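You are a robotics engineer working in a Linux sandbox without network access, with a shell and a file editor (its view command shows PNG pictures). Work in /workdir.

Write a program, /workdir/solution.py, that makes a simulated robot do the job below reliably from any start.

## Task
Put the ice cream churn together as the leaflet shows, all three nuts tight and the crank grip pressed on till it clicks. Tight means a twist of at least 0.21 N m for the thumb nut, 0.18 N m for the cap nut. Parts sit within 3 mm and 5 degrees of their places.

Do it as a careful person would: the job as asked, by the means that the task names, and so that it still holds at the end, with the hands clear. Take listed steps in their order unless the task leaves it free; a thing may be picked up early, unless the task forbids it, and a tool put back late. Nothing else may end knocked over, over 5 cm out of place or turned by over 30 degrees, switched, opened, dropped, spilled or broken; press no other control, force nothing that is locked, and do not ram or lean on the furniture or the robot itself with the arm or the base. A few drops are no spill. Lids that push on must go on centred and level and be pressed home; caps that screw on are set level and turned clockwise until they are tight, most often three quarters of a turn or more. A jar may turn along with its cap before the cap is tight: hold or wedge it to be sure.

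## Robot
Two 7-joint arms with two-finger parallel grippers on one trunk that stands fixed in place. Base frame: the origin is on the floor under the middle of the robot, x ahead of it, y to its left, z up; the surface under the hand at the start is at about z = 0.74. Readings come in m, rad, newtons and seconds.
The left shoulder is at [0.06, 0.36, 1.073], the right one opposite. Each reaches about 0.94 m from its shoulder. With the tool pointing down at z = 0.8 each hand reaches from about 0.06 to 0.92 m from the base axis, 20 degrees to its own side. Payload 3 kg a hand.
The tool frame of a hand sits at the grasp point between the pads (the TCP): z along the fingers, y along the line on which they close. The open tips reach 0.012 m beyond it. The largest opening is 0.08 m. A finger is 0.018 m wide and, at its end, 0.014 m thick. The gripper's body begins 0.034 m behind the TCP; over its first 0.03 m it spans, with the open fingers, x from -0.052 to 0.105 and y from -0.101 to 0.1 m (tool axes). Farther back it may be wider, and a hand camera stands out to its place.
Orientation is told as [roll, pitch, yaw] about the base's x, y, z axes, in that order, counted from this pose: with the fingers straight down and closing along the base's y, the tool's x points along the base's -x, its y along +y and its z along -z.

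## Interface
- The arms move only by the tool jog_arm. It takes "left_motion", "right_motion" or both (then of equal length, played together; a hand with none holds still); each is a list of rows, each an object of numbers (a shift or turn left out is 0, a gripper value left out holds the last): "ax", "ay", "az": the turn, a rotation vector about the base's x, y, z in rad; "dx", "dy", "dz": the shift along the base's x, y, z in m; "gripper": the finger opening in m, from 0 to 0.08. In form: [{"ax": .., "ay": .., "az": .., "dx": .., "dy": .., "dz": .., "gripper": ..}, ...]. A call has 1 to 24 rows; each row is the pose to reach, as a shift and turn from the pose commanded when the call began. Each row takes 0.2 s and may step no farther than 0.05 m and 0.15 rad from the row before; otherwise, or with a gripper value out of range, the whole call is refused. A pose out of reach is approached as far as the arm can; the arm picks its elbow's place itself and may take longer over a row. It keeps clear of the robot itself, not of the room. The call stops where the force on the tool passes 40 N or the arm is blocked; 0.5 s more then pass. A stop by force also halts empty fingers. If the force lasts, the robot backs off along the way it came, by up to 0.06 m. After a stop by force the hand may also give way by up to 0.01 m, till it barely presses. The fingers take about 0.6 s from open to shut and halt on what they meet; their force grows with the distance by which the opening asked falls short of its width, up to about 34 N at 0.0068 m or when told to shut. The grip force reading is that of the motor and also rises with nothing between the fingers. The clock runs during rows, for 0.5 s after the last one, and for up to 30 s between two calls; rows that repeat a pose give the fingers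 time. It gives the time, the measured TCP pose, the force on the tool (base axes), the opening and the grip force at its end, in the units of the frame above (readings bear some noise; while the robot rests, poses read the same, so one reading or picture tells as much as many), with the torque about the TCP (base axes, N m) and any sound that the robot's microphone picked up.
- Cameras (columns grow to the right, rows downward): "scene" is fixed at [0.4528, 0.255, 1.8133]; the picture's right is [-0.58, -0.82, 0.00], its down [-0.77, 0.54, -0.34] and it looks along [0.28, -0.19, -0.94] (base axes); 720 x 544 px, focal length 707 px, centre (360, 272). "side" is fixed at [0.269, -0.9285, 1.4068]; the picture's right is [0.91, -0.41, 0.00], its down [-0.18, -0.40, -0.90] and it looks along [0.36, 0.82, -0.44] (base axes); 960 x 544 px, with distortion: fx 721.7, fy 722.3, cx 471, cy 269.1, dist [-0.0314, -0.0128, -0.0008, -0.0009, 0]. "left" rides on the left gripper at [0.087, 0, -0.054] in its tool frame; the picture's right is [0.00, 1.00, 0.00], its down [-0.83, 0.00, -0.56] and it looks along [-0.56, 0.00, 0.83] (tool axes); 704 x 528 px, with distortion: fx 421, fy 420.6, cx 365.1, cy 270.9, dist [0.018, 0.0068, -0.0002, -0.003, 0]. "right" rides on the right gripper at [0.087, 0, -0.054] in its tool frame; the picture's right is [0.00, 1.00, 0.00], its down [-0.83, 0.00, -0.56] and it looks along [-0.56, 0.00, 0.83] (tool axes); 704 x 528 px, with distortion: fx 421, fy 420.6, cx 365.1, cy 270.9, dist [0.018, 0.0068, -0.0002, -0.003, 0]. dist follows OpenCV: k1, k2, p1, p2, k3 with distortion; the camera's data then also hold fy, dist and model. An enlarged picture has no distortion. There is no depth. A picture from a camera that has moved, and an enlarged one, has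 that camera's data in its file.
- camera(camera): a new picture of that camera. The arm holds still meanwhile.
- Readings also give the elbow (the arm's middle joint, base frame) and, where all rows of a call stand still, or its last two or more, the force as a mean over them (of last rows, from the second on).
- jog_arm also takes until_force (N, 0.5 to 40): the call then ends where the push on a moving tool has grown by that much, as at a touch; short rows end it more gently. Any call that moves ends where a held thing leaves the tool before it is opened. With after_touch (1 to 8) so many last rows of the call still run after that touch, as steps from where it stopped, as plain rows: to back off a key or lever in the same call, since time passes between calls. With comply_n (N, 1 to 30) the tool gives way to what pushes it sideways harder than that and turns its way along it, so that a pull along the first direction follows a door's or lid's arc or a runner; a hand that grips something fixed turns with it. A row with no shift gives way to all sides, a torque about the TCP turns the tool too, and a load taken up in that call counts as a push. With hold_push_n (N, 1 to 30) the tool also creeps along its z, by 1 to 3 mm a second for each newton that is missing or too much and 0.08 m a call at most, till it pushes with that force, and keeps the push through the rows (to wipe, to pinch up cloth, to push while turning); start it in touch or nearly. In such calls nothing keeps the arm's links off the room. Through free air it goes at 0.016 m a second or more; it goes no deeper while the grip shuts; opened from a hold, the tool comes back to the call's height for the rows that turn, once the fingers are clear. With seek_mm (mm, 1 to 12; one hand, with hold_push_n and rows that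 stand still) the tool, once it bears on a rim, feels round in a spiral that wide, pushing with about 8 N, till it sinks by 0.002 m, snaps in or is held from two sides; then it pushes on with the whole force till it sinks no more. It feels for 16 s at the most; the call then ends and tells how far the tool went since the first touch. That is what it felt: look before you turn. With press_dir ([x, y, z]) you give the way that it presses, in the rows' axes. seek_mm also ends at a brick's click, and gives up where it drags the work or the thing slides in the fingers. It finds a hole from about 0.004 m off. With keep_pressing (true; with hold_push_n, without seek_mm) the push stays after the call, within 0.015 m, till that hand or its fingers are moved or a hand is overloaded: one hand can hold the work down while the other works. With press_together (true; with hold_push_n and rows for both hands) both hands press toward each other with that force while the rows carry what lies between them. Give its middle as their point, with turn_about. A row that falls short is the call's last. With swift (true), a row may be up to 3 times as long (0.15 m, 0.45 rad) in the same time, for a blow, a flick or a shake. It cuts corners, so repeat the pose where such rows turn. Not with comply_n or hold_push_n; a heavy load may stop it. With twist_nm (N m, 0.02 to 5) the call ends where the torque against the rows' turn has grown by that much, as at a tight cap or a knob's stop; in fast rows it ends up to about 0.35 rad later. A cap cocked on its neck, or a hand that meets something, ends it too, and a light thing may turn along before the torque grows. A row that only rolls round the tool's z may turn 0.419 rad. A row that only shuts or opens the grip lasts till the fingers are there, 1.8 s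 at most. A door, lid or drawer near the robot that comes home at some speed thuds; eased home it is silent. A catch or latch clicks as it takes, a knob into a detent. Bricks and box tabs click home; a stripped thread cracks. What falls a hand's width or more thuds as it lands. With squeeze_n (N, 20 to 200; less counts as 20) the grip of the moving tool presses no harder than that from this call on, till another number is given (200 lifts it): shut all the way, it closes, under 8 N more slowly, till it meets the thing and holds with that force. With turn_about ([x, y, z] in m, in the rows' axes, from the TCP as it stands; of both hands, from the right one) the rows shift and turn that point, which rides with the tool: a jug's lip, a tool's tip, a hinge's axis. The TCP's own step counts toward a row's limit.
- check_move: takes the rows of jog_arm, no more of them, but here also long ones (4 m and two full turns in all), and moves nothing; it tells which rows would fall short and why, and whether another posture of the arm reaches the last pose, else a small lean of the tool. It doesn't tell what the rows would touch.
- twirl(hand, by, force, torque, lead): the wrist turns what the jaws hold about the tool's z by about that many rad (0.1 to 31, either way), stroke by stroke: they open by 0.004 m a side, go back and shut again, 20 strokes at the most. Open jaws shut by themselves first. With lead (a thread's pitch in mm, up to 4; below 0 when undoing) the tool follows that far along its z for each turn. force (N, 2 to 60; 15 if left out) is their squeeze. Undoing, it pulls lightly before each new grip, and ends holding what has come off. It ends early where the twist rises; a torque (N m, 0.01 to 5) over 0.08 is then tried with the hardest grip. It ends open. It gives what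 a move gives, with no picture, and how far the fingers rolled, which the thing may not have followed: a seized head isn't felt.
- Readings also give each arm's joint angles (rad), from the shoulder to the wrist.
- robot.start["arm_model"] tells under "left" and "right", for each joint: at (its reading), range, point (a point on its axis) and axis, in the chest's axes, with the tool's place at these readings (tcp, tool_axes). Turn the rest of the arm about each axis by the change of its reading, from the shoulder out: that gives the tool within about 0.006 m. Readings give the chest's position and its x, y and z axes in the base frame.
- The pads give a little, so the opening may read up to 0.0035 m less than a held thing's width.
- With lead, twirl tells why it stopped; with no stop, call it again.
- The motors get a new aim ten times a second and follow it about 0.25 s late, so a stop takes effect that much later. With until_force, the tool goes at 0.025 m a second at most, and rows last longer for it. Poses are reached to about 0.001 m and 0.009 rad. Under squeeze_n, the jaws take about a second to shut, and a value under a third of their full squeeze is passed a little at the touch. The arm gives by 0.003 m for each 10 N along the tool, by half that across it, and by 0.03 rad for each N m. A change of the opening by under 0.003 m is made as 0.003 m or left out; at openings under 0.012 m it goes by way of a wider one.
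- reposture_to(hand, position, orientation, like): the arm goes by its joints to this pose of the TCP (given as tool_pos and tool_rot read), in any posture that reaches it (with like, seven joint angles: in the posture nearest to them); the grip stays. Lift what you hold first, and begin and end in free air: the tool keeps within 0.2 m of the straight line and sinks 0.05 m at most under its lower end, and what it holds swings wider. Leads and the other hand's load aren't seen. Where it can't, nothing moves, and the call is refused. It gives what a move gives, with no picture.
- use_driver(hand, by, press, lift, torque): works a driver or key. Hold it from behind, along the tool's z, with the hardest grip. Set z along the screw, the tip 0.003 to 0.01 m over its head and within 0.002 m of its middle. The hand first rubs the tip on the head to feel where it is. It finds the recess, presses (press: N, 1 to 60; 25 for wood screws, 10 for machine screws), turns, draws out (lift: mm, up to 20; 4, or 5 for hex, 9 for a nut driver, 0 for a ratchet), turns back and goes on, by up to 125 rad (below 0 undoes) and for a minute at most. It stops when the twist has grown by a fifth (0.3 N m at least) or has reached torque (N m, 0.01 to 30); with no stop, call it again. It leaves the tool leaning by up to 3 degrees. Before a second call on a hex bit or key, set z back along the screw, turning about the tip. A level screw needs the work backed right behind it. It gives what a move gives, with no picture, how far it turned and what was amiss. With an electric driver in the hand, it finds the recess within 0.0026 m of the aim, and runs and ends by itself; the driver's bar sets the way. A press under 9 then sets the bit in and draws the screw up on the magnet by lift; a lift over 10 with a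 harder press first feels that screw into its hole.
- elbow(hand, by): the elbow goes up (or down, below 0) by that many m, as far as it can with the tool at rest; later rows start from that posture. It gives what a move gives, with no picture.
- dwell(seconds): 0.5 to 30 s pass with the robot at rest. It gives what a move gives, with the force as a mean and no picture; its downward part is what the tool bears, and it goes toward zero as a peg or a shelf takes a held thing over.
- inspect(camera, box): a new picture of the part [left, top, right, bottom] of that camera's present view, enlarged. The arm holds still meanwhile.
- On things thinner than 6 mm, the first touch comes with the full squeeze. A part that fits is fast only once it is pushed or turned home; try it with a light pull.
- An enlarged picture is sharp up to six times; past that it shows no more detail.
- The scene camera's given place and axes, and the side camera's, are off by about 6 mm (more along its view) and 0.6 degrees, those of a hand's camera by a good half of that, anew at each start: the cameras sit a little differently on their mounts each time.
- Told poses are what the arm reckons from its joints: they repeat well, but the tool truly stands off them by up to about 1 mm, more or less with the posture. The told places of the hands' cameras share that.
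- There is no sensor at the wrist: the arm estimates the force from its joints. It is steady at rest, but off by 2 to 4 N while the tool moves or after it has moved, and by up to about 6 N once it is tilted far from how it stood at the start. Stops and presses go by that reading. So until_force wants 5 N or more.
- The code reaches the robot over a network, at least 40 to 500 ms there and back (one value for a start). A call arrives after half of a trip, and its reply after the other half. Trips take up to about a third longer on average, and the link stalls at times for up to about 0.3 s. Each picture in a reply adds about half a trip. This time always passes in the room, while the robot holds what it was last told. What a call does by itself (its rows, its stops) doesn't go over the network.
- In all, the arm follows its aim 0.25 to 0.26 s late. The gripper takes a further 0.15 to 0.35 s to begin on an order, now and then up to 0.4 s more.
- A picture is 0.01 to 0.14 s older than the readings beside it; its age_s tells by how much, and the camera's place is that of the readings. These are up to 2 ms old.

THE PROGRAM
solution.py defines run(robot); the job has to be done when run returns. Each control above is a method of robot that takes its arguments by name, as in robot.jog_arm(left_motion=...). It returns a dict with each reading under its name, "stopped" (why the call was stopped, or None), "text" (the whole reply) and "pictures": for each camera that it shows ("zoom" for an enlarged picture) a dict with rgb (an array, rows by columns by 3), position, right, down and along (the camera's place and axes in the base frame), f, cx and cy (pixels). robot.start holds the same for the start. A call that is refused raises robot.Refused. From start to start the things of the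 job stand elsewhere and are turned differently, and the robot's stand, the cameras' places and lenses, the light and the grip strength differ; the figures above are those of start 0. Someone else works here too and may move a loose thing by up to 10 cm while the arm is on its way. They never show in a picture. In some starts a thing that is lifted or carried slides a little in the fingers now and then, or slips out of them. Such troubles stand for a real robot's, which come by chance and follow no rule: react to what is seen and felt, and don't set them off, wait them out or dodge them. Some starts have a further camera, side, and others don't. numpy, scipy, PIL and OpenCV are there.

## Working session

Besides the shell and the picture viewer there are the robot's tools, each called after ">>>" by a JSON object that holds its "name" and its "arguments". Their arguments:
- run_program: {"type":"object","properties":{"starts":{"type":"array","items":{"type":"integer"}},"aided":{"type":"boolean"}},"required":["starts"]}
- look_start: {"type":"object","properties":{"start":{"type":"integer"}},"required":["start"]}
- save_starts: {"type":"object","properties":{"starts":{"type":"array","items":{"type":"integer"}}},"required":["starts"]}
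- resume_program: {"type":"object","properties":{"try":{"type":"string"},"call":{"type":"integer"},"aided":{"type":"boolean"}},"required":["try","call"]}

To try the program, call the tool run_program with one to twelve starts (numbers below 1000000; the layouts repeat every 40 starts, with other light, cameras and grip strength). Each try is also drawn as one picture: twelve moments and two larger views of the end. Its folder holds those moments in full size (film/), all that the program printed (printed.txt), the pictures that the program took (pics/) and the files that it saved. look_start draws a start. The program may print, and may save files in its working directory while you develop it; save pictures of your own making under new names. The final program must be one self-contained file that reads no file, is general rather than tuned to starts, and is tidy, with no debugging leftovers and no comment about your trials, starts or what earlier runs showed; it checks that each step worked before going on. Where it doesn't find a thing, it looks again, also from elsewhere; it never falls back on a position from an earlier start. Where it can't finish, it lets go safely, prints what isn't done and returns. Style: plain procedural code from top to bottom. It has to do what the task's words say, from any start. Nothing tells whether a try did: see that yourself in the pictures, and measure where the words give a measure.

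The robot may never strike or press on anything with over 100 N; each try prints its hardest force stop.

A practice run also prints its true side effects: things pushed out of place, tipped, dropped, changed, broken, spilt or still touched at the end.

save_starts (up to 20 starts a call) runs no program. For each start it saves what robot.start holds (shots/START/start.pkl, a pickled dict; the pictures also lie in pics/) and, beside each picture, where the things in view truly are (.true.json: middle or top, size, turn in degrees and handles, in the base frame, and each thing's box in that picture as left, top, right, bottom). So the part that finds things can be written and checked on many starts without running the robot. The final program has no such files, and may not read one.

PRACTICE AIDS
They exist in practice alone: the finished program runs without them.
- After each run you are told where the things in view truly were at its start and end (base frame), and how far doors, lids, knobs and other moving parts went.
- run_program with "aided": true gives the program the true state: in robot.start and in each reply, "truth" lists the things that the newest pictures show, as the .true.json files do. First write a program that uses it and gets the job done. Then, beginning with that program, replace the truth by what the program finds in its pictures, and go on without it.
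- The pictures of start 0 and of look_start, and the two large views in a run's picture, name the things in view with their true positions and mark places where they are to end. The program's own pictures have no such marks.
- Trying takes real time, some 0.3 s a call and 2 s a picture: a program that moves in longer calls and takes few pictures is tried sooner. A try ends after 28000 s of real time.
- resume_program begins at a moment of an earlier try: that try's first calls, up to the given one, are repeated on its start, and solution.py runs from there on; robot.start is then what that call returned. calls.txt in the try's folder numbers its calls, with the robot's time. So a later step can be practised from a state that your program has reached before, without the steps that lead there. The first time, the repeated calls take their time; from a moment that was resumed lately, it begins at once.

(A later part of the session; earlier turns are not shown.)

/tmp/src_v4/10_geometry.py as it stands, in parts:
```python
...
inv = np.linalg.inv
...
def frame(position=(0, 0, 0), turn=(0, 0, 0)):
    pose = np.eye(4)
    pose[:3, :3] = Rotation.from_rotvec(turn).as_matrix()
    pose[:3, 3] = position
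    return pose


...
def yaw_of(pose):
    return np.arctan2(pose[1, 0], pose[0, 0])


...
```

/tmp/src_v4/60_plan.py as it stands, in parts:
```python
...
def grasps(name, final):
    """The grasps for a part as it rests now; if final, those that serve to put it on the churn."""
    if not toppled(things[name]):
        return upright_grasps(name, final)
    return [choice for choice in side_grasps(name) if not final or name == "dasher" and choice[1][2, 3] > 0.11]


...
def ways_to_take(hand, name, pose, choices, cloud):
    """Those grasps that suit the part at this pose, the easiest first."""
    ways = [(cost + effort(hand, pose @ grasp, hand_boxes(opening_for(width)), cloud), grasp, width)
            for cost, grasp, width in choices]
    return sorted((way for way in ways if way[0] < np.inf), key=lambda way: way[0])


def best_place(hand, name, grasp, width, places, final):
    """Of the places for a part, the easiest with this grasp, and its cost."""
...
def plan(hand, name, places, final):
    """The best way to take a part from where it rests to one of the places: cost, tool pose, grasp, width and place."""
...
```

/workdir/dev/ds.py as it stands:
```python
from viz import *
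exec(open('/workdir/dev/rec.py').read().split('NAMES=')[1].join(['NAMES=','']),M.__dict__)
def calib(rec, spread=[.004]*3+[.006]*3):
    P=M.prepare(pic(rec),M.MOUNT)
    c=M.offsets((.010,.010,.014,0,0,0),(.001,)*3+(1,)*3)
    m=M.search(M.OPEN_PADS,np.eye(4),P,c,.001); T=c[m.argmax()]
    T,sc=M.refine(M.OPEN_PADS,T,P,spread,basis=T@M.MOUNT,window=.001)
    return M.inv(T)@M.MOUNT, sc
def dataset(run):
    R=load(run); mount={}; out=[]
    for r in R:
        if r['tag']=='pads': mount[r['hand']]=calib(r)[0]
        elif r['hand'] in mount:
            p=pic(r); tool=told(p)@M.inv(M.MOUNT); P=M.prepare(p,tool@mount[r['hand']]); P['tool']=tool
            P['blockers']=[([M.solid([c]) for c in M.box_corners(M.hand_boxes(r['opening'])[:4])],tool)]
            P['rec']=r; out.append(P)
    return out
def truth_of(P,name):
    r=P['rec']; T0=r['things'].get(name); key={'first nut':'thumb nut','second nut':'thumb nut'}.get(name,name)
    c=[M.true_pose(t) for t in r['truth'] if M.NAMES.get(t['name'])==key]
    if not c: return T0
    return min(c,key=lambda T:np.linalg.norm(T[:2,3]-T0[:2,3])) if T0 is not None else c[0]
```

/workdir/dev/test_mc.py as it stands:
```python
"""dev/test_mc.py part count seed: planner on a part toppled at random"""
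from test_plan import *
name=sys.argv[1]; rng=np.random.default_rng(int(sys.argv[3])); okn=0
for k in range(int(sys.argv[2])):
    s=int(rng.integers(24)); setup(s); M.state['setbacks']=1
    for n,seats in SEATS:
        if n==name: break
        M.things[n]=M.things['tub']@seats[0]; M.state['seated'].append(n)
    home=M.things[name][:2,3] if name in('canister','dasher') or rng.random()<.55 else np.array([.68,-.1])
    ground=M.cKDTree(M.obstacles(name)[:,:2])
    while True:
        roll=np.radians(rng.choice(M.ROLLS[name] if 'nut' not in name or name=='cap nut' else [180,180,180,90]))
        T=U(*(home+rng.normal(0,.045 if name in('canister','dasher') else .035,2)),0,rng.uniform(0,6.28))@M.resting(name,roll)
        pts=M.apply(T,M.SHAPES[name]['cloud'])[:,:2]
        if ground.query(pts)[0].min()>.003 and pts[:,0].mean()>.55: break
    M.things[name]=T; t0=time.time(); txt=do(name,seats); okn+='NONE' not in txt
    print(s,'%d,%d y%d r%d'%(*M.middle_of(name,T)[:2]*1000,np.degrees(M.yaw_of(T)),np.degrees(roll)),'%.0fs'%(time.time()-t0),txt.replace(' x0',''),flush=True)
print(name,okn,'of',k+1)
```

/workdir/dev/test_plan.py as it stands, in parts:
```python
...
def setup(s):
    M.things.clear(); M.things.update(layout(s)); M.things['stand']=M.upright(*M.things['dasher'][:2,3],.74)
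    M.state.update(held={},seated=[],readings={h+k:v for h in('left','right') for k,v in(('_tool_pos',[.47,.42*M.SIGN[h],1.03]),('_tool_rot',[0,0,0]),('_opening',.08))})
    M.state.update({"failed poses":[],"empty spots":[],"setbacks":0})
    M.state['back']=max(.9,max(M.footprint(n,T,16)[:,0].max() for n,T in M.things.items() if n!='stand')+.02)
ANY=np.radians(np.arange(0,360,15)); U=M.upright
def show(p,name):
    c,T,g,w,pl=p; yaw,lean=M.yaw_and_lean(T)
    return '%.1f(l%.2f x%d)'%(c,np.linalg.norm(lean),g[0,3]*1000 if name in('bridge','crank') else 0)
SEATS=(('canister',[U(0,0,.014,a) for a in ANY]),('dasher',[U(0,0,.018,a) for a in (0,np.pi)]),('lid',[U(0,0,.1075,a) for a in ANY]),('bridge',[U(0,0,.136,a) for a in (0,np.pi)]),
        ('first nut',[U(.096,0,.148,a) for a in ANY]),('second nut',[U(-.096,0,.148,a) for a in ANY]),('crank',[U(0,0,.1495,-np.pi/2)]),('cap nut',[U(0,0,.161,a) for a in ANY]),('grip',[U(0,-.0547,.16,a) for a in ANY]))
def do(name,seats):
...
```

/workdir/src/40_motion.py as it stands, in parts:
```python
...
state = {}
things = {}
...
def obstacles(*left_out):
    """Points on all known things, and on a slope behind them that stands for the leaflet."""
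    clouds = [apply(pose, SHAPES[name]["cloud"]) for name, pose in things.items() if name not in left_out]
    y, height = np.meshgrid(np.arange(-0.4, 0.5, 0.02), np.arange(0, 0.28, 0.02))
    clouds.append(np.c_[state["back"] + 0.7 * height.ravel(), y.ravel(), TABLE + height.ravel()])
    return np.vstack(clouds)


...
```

```bash
cd /workdir; grep -l "dasher slipped" runs/*/printed.txt; for f in $(grep -l "dasher slipped" runs/*/printed.txt | grep -v "050_\|025_\|026_"); do echo $f; grep -B4 -A6 "dasher slipped" $f | head -24 | cut -c1-190; done
```

```text
runs/021_start11/printed.txt
runs/022_start11/printed.txt
runs/026_start17/printed.txt
runs/050_start80/printed.txt
runs/050_start81/printed.txt
runs/050_start83/printed.txt
runs/050_start84/printed.txt
runs/050_start85/printed.txt
runs/050_start86/printed.txt
runs/050_start87/printed.txt
runs/050_start88/printed.txt
runs/050_start89/printed.txt
runs/021_start11/printed.txt
    carry("left", shifted(place, dz=height))
    ~~~~~^^^^^^^^^^^^^^^^^^^^^^^^^^^^^^^^^^^
  File "solution.py", line 983, in carry
    raise RuntimeError("the %s slipped out of the fingers" % name)
RuntimeError: the dasher slipped out of the fingers
                                                                                                                                                                                              
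runs/022_start11/printed.txt
    carry("left", shifted(place, dz=height))
    ~~~~~^^^^^^^^^^^^^^^^^^^^^^^^^^^^^^^^^^^
  File "solution.py", line 990, in carry
    raise RuntimeError("the %s slipped out of the fingers" % name)
RuntimeError: the dasher slipped out of the fingers
                                                                                                                                                                                              
```

```bash
cd /workdir; tail -c 2500 runs/022_start11/printed.txt | head -30 | cut -c1-200; grep -B6 "Traceback" runs/022_start11/printed.txt | cut -c1-200; ls runs/022_start11/film; grep -E "lift|pick|slipped|left the tool" runs/044_start53/printed.txt | head -20 | cut -c1-150
```

```text
 t0.0] off=(-0.9 2.7 0.0)  ERR(-0.5 1.5 0.0) -0.6
48 t84   near first nut 0.64 [621.2 -111.3 740.0 y63.6 t0.0] off=(-0.7 -0.3 -0.0)  ERR(-0.8 2.7 -0.0) -1.4
51 t90 pick dasher 0.0137 [812.9 341.4 744.0 y128.8 t0.0] hand=left cost=-0.12 lean=0.0000 x=0.0000  ERR(-0.1 -0.6 -0.0) -0.2
  [stop] 53 stopped in row 14 (left hand): the held thing left the tool; the commanded pose is now the measured one
  [text] 53 heard: thud
53 t95 LOST dasher 0.0000 
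Traceback (most recent call last):
  File "solution.py", line 1429, in run
    note('== '+title); step()
                       ~~~~^^
  File "solution.py", line 1133, in seat_dasher
    seat = hold_over("dasher", seats_at(0, 0.018, EITHER_WAY), 0.115)
  File "solution.py", line 1026, in hold_over
    carry("left", shifted(place, dz=height))
    ~~~~~^^^^^^^^^^^^^^^^^^^^^^^^^^^^^^^^^^^
  File "solution.py", line 990, in carry
    raise RuntimeError("the %s slipped out of the fingers" % name)
RuntimeError: the dasher slipped out of the fingers
                                                                                                                                                                                                        
48 t84   near tub 0.54 [770.5 144.5 740.0 y-92.6 t0.0] off=(-0.9 2.7 0.0)  ERR(-0.5 1.5 0.0) -0.6
48 t84   near first nut 0.64 [621.2 -111.3 740.0 y63.6 t0.0] off=(-0.7 -0.3 -0.0)  ERR(-0.8 2.7 -0.0) -1.4
51 t90 pick dasher 0.0137 [812.9 341.4 744.0 y128.8 t0.0] hand=left cost=-0.12 lean=0.0000 x=0.0000  ERR(-0.1 -0.6 -0.0) -0.2
  [stop] 53 stopped in row 14 (left hand): the held thing left the tool; the commanded pose is now the measured one
  [text] 53 heard: thud
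53 t95 LOST dasher 0.0000 
Traceback (most recent call last):
00_0s.png
01_5s.png
02_23s.png
03_29s.png
04_34s.png
05_47s.png
06_52s.png
07_67s.png
08_73s.png
09_78s.png
10_90s.png
11_95s.png
17 t37 pick tub 0.0106 [733.2 148.8 740.0 y-91.1 t0.0] hand=left cost=1.29 lean=0.30 x=-0.0208  ERR(1.2 -4.2 0.0) 0.9
32 t64 pick canister 0.0040 [633.8 349.6 740.0 y-0.0 t0.0] hand=left cost=-0.33 lean=0.0000 x=0.0000  ERR(-0.2 -1.4 -0.0)
58 t109 pick dasher 0.0136 [763.5 351.0 744.0 y77.0 t0.0] hand=left cost=-0.43 lean=0.0000 x=0.0000  ERR(-0.5 0.0 -0.0) 0.0
86 t159 pick lid 0.0307 [734.6 508.1 740.0 y0.0 t0.0] hand=left cost=-0.39 lean=0.0000 x=0.0000  ERR(-0.4 -0.9 -0.0)
182 t321 pick bridge 0.0318 [753.0 -2.0 740.0 y1.3 t0.0] hand=left cost=2.30 lean=0.0000 x=-0.0600  ERR(0.0 0.0 -0.0) 0.3
221 t389 pick first nut 0.0277 [630.8 -70.4 740.0 y19.5 t0.0] hand=left cost=-0.26 lean=0.0000 x=0.0000  ERR(-0.2 -0.4 -0.0) 0.5
256 t617 pick second nut 0.0277 [575.3 -54.6 740.0 y33.5 t0.0] hand=left cost=-0.46 lean=0.0000 x=0.0000  ERR(-0.7 0.4 -0.0) 0.5
305 t847 pick crank 0.0078 [781.5 -151.1 740.0 y-86.2 t0.0] hand=right cost=1.33 lean=0.0000 x=0.0547  ERR(-0.7 -1.1 -0.0) -0.2
324 t881 pick crank 0.0270 [682.2 -81.2 740.0 y-167.6 t0.0] hand=left cost=-0.0170 lean=0.0000 x=0.0000  ERR(-0.3 0.4 -0.0) 0.4
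356 t934 pick cap nut 0.0262 [728.4 -65.3 740.0 y-0.0 t0.0] hand=right cost=-0.46 lean=0.0000 x=0.0000  ERR(-1.6 -1.3 -0.0) 1.0
372 t961 pick cap nut 0.0262 [720.9 -38.4 740.0 y-2.3 t0.0] hand=left cost=-0.0985 lean=0.0000 x=0.0000  ERR(-1.1 0.6 -0.0) -0.3
460 t1281 pick grip 0.0243 [838.6 -154.7 740.0 y0.0 t0.0] hand=right cost=0.17 lean=0.30 x=0.0000  ERR(-1.4 -0.7 -0.0)
475 t1309 pick grip 0.0246 [721.0 -39.8 740.0 y-0.2 t0.0] hand=left cost=-0.14 lean=0.0000 x=0.0000  ERR(0.0 0.2 -0.0)
```

View /workdir/runs/022_start11/film.png

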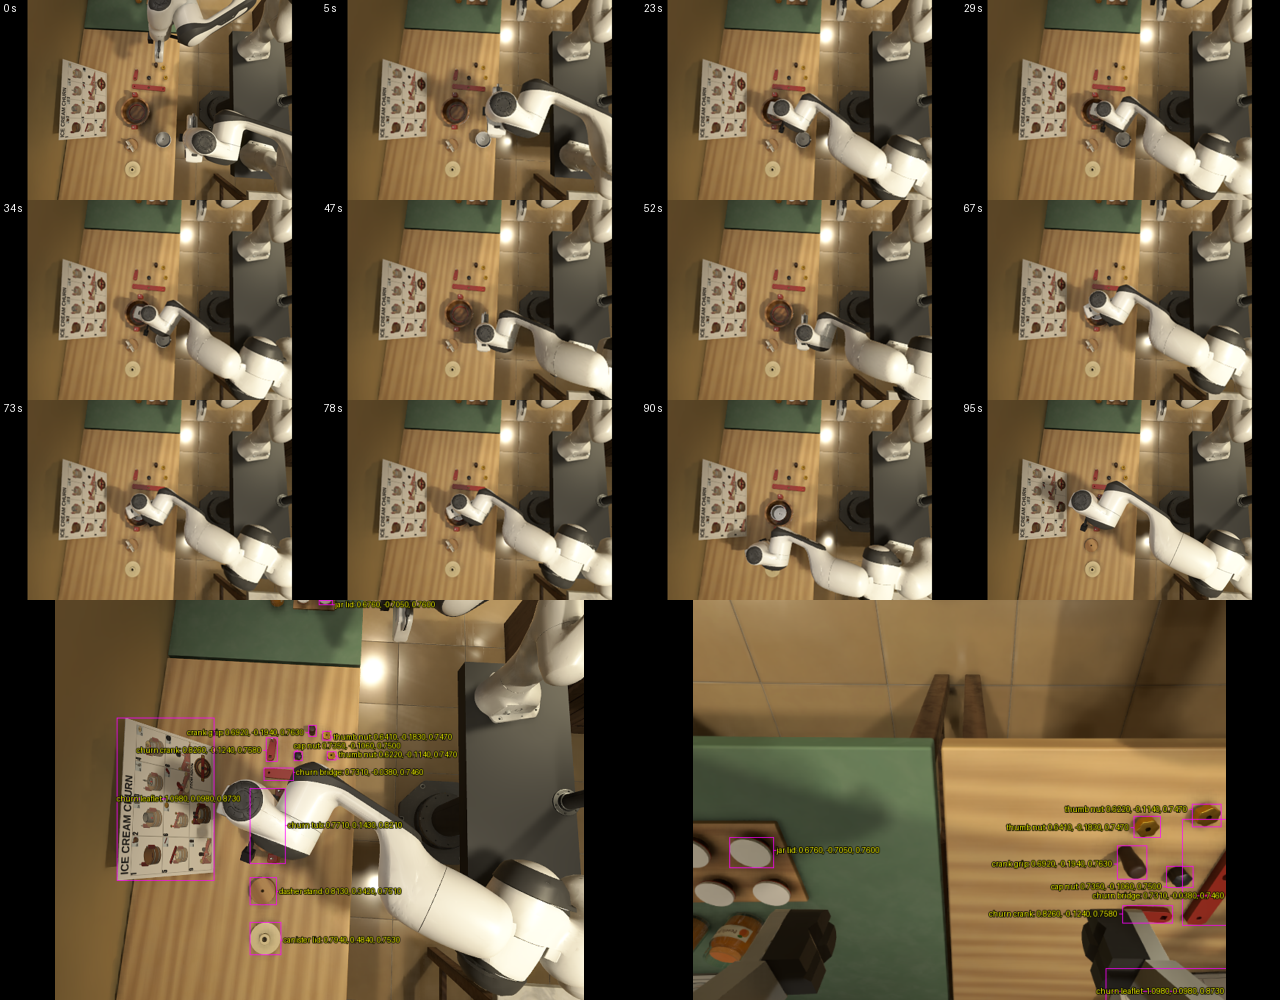

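```bash
cd /workdir/dev && cat > t_dash.py <<'EOF'
from test_plan import *
CASES=[(1,(785.5,152.6,-96.3),(655.4,272.3,12.6)),(3,(757.7,169.3,-89.2),(719.3,289.2,-71.5)),(5,(785.4,154.3,-87.5),(746.6,282.6,-83.6)),(7,(731,157.4,-94.9),(695,328.4,-37.7))]
for s,tub,d in CASES:
    setup(s); M.state['setbacks']=1
    M.things['tub']=U(tub[0]/1e3,tub[1]/1e3,.74,np.radians(tub[2])); M.things['canister']=M.things['tub']@U(0,0,.014); M.state['seated'].append('canister')
    M.things['dasher']=M.frame((d[0]/1e3,d[1]/1e3,.747))@U(0,0,0,np.radians(d[2]))@M.frame(turn=(np.pi/2,0,0))
    ch=M.grasps('dasher',True); cloud=M.obstacles('dasher')
    ways=M.ways_to_take('left','dasher',M.things['dasher'],ch,cloud)
    print(s,'choices',len(ch),'ways',len(ways),'leans',sorted({round(float(np.arccos(-(M.things['dasher']@w[1])[2,2])),2) for w in ways}))
    for label,turns in (('either',(0,np.pi)),('any',ANY)):
        pl=[M.things['tub']@U(0,0,.018,a) for a in turns]
        ok=[c for c in ch if M.best_place('left','dasher',c[1],c[2],pl,True)[0]<np.inf]
        p=M.plan('left','dasher',pl,True)
        print('  ',label,'placeable',len(ok),'plan',p and show(p,'dasher'), p and 'place lean %.2f turn %.0f'%(np.arccos(-(p[4]@p[2])[2,2]),np.degrees(M.yaw_of(M.inv(M.things['tub'])@p[4]))))
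EOF
python3 t_dash.py
```

```text
1 choices 488 ways 0 leans []
   either placeable 230 plan None None
   any placeable 230 plan None None
3 choices 488 ways 33 leans [0.03, 0.05, 0.11, 0.13, 0.21, 0.29, 0.37, 0.45, 0.53, 0.61, 0.69, 0.77, 0.85]
   either placeable 230 plan 1.7(l0.85 x0) place lean 0.72 turn 180
   any placeable 230 plan 1.7(l0.85 x0) place lean 0.72 turn 180
5 choices 488 ways 45 leans [0.03, 0.05, 0.11, 0.13, 0.19, 0.21, 0.27, 0.29, 0.37, 0.45, 0.53, 0.61, 0.69, 0.77, 0.85]
   either placeable 230 plan 1.7(l0.85 x0) place lean 0.72 turn 180
   any placeable 230 plan 1.7(l0.85 x0) place lean 0.72 turn 180
7 choices 488 ways 0 leans []
   either placeable 230 plan None None
   any placeable 230 plan None None
```

```bash
cd /workdir; for s in 83 85; do echo "--- $s"; awk '/FORCED dasher/{f=1} f' runs/050_start$s/printed.txt | head -32 | cut -c1-200; done
```

```text
--- 83
  FORCED dasher
Setback while trying to seat the dasher: the dasher slipped out of the fingers
  EVENT the dasher slipped out of the fingers left [722.1 327.5 950.8 y127.3 t0.1] right [469.8 -419.9 1030.0 y180.0 t0.0] tub [757.8 169.5 740.0 y-89.3 t0.0]
54 t108 == seat the dasher 
  EVENT truth dasher [0.646, 0.265, 0.747] yaw -71.0 tilt 90 [0.736, 0.758]
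59 t114 close tub 0.56 [757.8 169.4 740.0 y-89.2 t0.0] off=(0.1 -0.1 0.0) all=0.56  ERR(0.8 -0.6 0.0) -0.2
59 t114   near bridge 0.89 [752.3 -40.2 740.0 y174.0 t0.0]  ERR(-0.7 0.8 -0.0) 0.0
59 t114   near second nut 0.80 [734.9 23.3 740.0 y59.2 t0.0]  ERR(-0.1 0.3 0.0) -0.8
61 t118 find dasher 0.60 [718.2 289.9 746.3 y-71.0 t89.9] all=0.33 0.60 0.47 0.39  ERR(72.2 24.9 10.3) 0.0
64 t147 close dasher 0.66 [719.3 289.2 745.7 y-71.5 t89.6] off=(1.1 -0.7 -0.6) all=0.66 0.66 0.48 0.36 0.40 0.24  ERR(73.3 24.2 9.7) -0.5
67 t158 close tub 0.56 [757.7 169.3 740.0 y-89.2 t0.0] off=(-0.1 -0.1 0.0) all=0.56  ERR(0.7 -0.7 0.0) -0.2
67 t158   near bridge 0.89 [752.1 -40.1 740.0 y174.0 t0.0]  ERR(-0.9 0.9 -0.0) 0.0
67 t158   near second nut 0.81 [734.6 23.3 740.0 y59.5 t0.0]  ERR(-0.4 0.3 0.0) -0.5
71 t169 close dasher 0.72 [718.3 288.9 745.6 y-71.2 t89.8] off=(-0.9 -0.3 -0.0) all=0.72 0.70 0.39 0.34 0.51 0.36 0.28 0.30  ERR(72.3 23.9 9.6) -0.2
71 t169 plan move dasher inf None None 
Setback while trying to seat the dasher: neither hand can get at the dasher
71 t169 == seat the dasher 
77 t192 close tub 0.55 [757.8 169.3 740.0 y-89.2 t0.0] off=(0.1 0.0 0.0) all=0.55  ERR(0.8 -0.7 0.0) -0.2
77 t192   near bridge 0.89 [751.9 -39.8 740.0 y174.0 t0.0]  ERR(-1.1 1.2 -0.0) 0.0
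77 t192   near second nut 0.82 [734.5 23.6 740.0 y59.2 t0.0]  ERR(-0.5 0.6 0.0) -0.8
79 t196 find dasher 0.61 [718.0 289.8 746.4 y-70.9 t89.9] all=0.33 0.61 0.47 0.38  ERR(72.0 24.8 10.4) 0.1
82 t224 close dasher 0.65 [719.1 289.1 745.3 y-71.4 t89.6] off=(1.2 -0.7 -1.0) all=0.64 0.65 0.50 0.36 0.36 0.37 0.24 0.28  ERR(73.1 24.1 9.3) -0.4
85 t235 close tub 0.55 [757.7 169.4 740.0 y-89.2 t0.0] off=(-0.1 0.1 0.0) all=0.55  ERR(0.7 -0.6 0.0) -0.2
85 t235   near bridge 0.89 [751.9 -39.9 740.0 y174.1 t0.0]  ERR(-1.1 1.1 -0.0) 0.1
85 t235   near second nut 0.81 [734.6 23.6 740.0 y59.2 t0.0]  ERR(-0.4 0.6 0.0) -0.8
85 t235 plan move dasher 2.00 left [676.6 232.8 746.9 y-151.4 t90.0]  ERR(30.6 -32.2 10.9) -80.4
88 t245 close dasher 0.75 [719.0 288.8 745.8 y-71.3 t89.6] off=(-0.1 -0.3 0.5) all=0.56 0.75 0.44 0.35 0.30 0.30  ERR(73.0 23.8 9.8) -0.3
88 t245 plan move dasher inf None None 
Setback while trying to seat the dasher: neither hand can get at the dasher
88 t245 == seat the dasher 
93 t265 close tub 0.54 [757.9 169.4 740.0 y-89.2 t0.0] off=(0.2 -0.0 0.0) all=0.54  ERR(0.9 -0.6 0.0) -0.2
93 t265   near bridge 0.90 [752.0 -39.9 740.0 y174.1 t0.0]  ERR(-1.0 1.1 -0.0) 0.1
--- 85
  FORCED dasher
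Setback while trying to seat the dasher: the dasher slipped out of the fingers
  EVENT the dasher slipped out of the fingers left [766.9 310.1 950.4 y119.8 t0.3] right [470.1 -420.3 1030.2 y-179.9 t0.0] tub [786.0 154.1 740.0 y-87.7 t0.0]
57 t118 == seat the dasher 
  EVENT truth dasher [0.672, 0.273, 0.747] yaw -84.0 tilt 90 [0.737, 0.757]
62 t125 close tub 0.68 [785.7 154.5 740.0 y-87.7 t0.0] off=(-0.4 0.5 0.0) all=0.68  ERR(-1.3 0.5 0.0) 0.3
62 t125   near crank 0.72 [856.0 -83.8 740.0 y-101.8 t0.0]  ERR(-4.4 3.8 0.0) 0.2
64 t130 find dasher 0.52 [744.7 283.4 746.1 y-83.3 t89.5] all=0.24 0.52 0.42 0.33  ERR(72.7 10.4 9.1) 0.7
67 t156 close dasher 0.66 [746.6 282.6 746.7 y-83.6 t89.7] off=(1.9 -0.9 0.6) all=0.66 0.29 0.66 0.47 0.36 0.38 0.38 0.27 0.25  ERR(74.6 9.6 9.7) 0.4
70 t167 close tub 0.63 [785.4 154.3 740.0 y-87.5 t0.0] off=(-0.3 -0.3 0.0) all=0.63  ERR(-1.6 0.3 0.0) 0.5
70 t167   near crank 0.72 [856.0 -84.3 740.0 y-101.7 t0.0]  ERR(-4.4 3.3 0.0) 0.3
70 t167 plan move dasher inf None None 
70 t167 plan move lid inf None None 
Setback while trying to seat the dasher: neither hand can get at the dasher
70 t167 == seat the dasher 
73 t178 close tub 0.58 [785.7 154.7 740.0 y-87.8 t0.0] off=(0.3 0.4 0.0) all=0.58  ERR(-1.3 0.7 0.0) 0.2
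73 t178   near crank 0.73 [856.3 -84.3 740.0 y-101.8 t0.0]  ERR(-4.1 3.3 0.0) 0.2
75 t184 find dasher 0.54 [745.4 283.5 746.7 y-82.8 t89.9] all=0.24 0.54 0.40 0.34  ERR(73.4 10.5 9.7) 1.2
78 t207 close dasher 0.67 [746.4 281.7 743.5 y-83.9 t88.1] off=(1.0 -1.7 -3.2) all=0.67 0.37 0.67 0.47 0.34 0.40 0.39 0.25 0.25  ERR(74.4 8.7 6.5) 0.1
81 t218 close tub 0.61 [785.9 154.7 740.0 y-87.9 t0.0] off=(0.2 -0.0 0.0) all=0.61  ERR(-1.1 0.7 0.0) 0.1
81 t218   near crank 0.73 [856.1 -84.2 740.0 y-101.8 t0.0]  ERR(-4.3 3.4 0.0) 0.2
85 t230 close dasher 0.75 [748.6 282.1 745.0 y-83.8 t89.9] off=(2.2 0.4 1.5) all=0.75 0.75 0.44 0.52 0.34 0.28  ERR(76.6 9.1 8.0) 0.2
85 t230 plan move dasher inf None None 
85 t230 plan move lid inf None None 
Setback while trying to seat the dasher: neither hand can get at the dasher
85 t230 == seat the dasher 
91 t258 close tub 0.61 [786.0 154.7 740.0 y-87.8 t0.0] off=(0.2 0.0 0.0) all=0.61  ERR(-1.0 0.7 0.0) 0.2
91 t258   near crank 0.71 [856.2 -83.9 740.0 y-101.8 t0.0]  ERR(-4.2 3.7 -0.0) 0.2
93 t263 find dasher 0.55 [744.0 283.5 744.8 y-82.8 t88.4] all=0.25 0.55 0.42 0.34  ERR(72.0 10.5 7.8) 1.2
96 t289 close dasher 0.70 [745.3 282.1 744.1 y-83.5 t88.4] off=(1.3 -1.4 -0.7) all=0.70 0.35 0.68 0.47 0.34 0.37 0.39 0.27 0.25  ERR(73.3 9.1 7.1) 0.5
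99 t300 close tub 0.64 [785.7 154.2 740.0 y-87.5 t0.0] off=(-0.3 -0.5 0.0) all=0.64  ERR(-1.3 0.2 0.0) 0.5
99 t300   near crank 0.73 [856.4 -84.4 740.0 y-101.8 t0.0]  ERR(-4.0 3.2 -0.0) 0.2
```

```bash
cd /workdir/dev && cat >> t_dash.py <<'EOF'
    ch=M.grasps('dasher',False)
    for hand in M.SIGN:
        ways=M.ways_to_take(hand,'dasher',M.things['dasher'],ch,cloud)
        print('   ',hand,len(ways),[(round(w[0],1),tuple((w[1][:3,3]*1000).round().astype(int).tolist())) for w in ways[:4]])
    print('   ',do('dasher',SEATS[1][1]))
EOF
python3 t_dash.py; timeout 500 python3 test_mc.py dasher 24 1
```

```text
1 choices 488 ways 0 leans []
   either placeable 230 plan None None
   any placeable 230 plan None None
    left 22 [(np.float64(0.5), (0, 9, 7)), (np.float64(0.5), (0, 9, 6)), (np.float64(0.5), (0, 9, 5)), (np.float64(0.5), (0, 9, 5))]
    right 4 [(np.float64(1.4), (-24, 10, 50)), (np.float64(1.4), (-23, 10, 50)), (np.float64(1.4), (-22, 10, 50)), (np.float64(1.7), (-24, 9, 50))]
    dasher L0.7(l0.03 x0)>675,407 r89 1.5(l0.85 x0)
3 choices 488 ways 33 leans [0.03, 0.05, 0.11, 0.13, 0.21, 0.29, 0.37, 0.45, 0.53, 0.61, 0.69, 0.77, 0.85]
   either placeable 230 plan 1.7(l0.85 x0) place lean 0.72 turn 180
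   any placeable 230 plan 1.7(l0.85 x0) place lean 0.72 turn 180
    left 39 [(np.float64(0.6), (0, 9, 120)), (np.float64(0.6), (0, 9, 121)), (np.float64(0.6), (0, 9, 121)), (np.float64(0.6), (0, 9, 120))]
    right 17 [(np.float64(0.9), (0, 10, 120)), (np.float64(0.9), (0, 10, 119)), (np.float64(0.9), (0, 10, 118)), (np.float64(0.9), (0, 10, 118))]
    dasher 1.7(l0.85 x0)
5 choices 488 ways 45 leans [0.03, 0.05, 0.11, 0.13, 0.19, 0.21, 0.27, 0.29, 0.37, 0.45, 0.53, 0.61, 0.69, 0.77, 0.85]
   either placeable 230 plan 1.7(l0.85 x0) place lean 0.72 turn 180
   any placeable 230 plan 1.7(l0.85 x0) place lean 0.72 turn 180
    left 69 [(np.float64(0.6), (0, 9, 98)), (np.float64(0.6), (0, 9, 99)), (np.float64(0.6), (0, 9, 100)), (np.float64(0.6), (0, 9, 101))]
    right 4 [(np.float64(1.3), (0, 10, 120)), (np.float64(1.4), (0, 10, 119)), (np.float64(1.5), (0, 10, 118)), (np.float64(1.6), (0, 10, 118))]
    dasher 1.7(l0.85 x0)
7 choices 488 ways 0 leans []
   either placeable 230 plan None None
   any placeable 230 plan None None
    left 5 [(np.float64(2.3), (-24, 9, 50)), (np.float64(2.4), (-28, 8, 50)), (np.float64(2.4), (-24, 9, 50)), (np.float64(2.5), (-28, 8, 50))]
    right 0 []
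    dasher L2.3(l0.27 x0)>706,480 r89 1.6(l0.85 x0)
11 720,375 y8 r90 10s dasher L0.8(l0.21)>669,555 r89 2.2(l0.77)
12 656,488 y40 r90 8s dasher L0.6(l0.21)>639,576 r89 2.6(l0.77)
22 873,315 y-46 r90 9s dasher L1.5(l0.13)>678,325 r89 2.5(l0.85)
11 717,350 y132 r90 11s dasher L0.7(l0.11)>701,295 r89 2.6(l0.45)
4 684,258 y107 r90 12s dasher L0.7(l0.27)>755,427 r89 2.5(l0.45)
20 821,259 y68 r90 11s dasher L1.4(l0.11)>777,309 r89 2.5(l0.45)
8 706,266 y124 r90 9s dasher L1.1(l0.05)>638,186 r89 2.3(l0.85)
23 669,347 y16 r90 9s dasher L0.6(l0.05)>690,470 r89 1.6(l0.85)
10 814,417 y-26 r90 10s dasher L1.1(l0.19)>742,594 r89 2.2(l0.77)
5 794,429 y75 r90 8s dasher L0.9(l0.21)>780,406 r89 1.7(l0.85)
3 660,391 y20 r90 8s dasher L0.9(l0.21)>640,363 r89 2.5(l0.85)
19 729,339 y-122 r90 1s dasher 2.5(l0.45)
5 834,445 y-59 r90 8s dasher L0.9(l0.03)>809,441 r89 2.6(l0.45)
3 858,279 y26 r90 8s dasher L3.4(l0.27)>648,303 r89 2.5(l0.85)
18 834,280 y172 r90 5s dasher FAIL NONE
17 844,441 y-167 r90 8s dasher L1.3(l0.13)>656,265 r89 2.5(l0.85)
19 803,437 y-30 r90 9s dasher L1.1(l0.13)>792,445 r89 1.7(l0.85)
11 734,386 y2 r90 9s dasher L0.6(l0.11)>676,556 r89 1.8(l0.85)
18 866,403 y-126 r90 8s dasher L1.6(l0.21)>677,265 r89 1.7(l0.85)
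23 688,382 y-152 r90 1s dasher 2.6(l0.45)
15 812,275 y116 r90 4s dasher FAIL NONE
1 668,334 y67 r90 9s dasher L0.7(l0.21)>656,454 r89 2.7(l0.45)
23 694,350 y-50 r90 1s dasher 1.6(l0.85)
5 709,327 y-4 r90 9s dasher L1.7(l0.27)>760,446 r89 1.7(l0.85)
dasher 22 of 24
```

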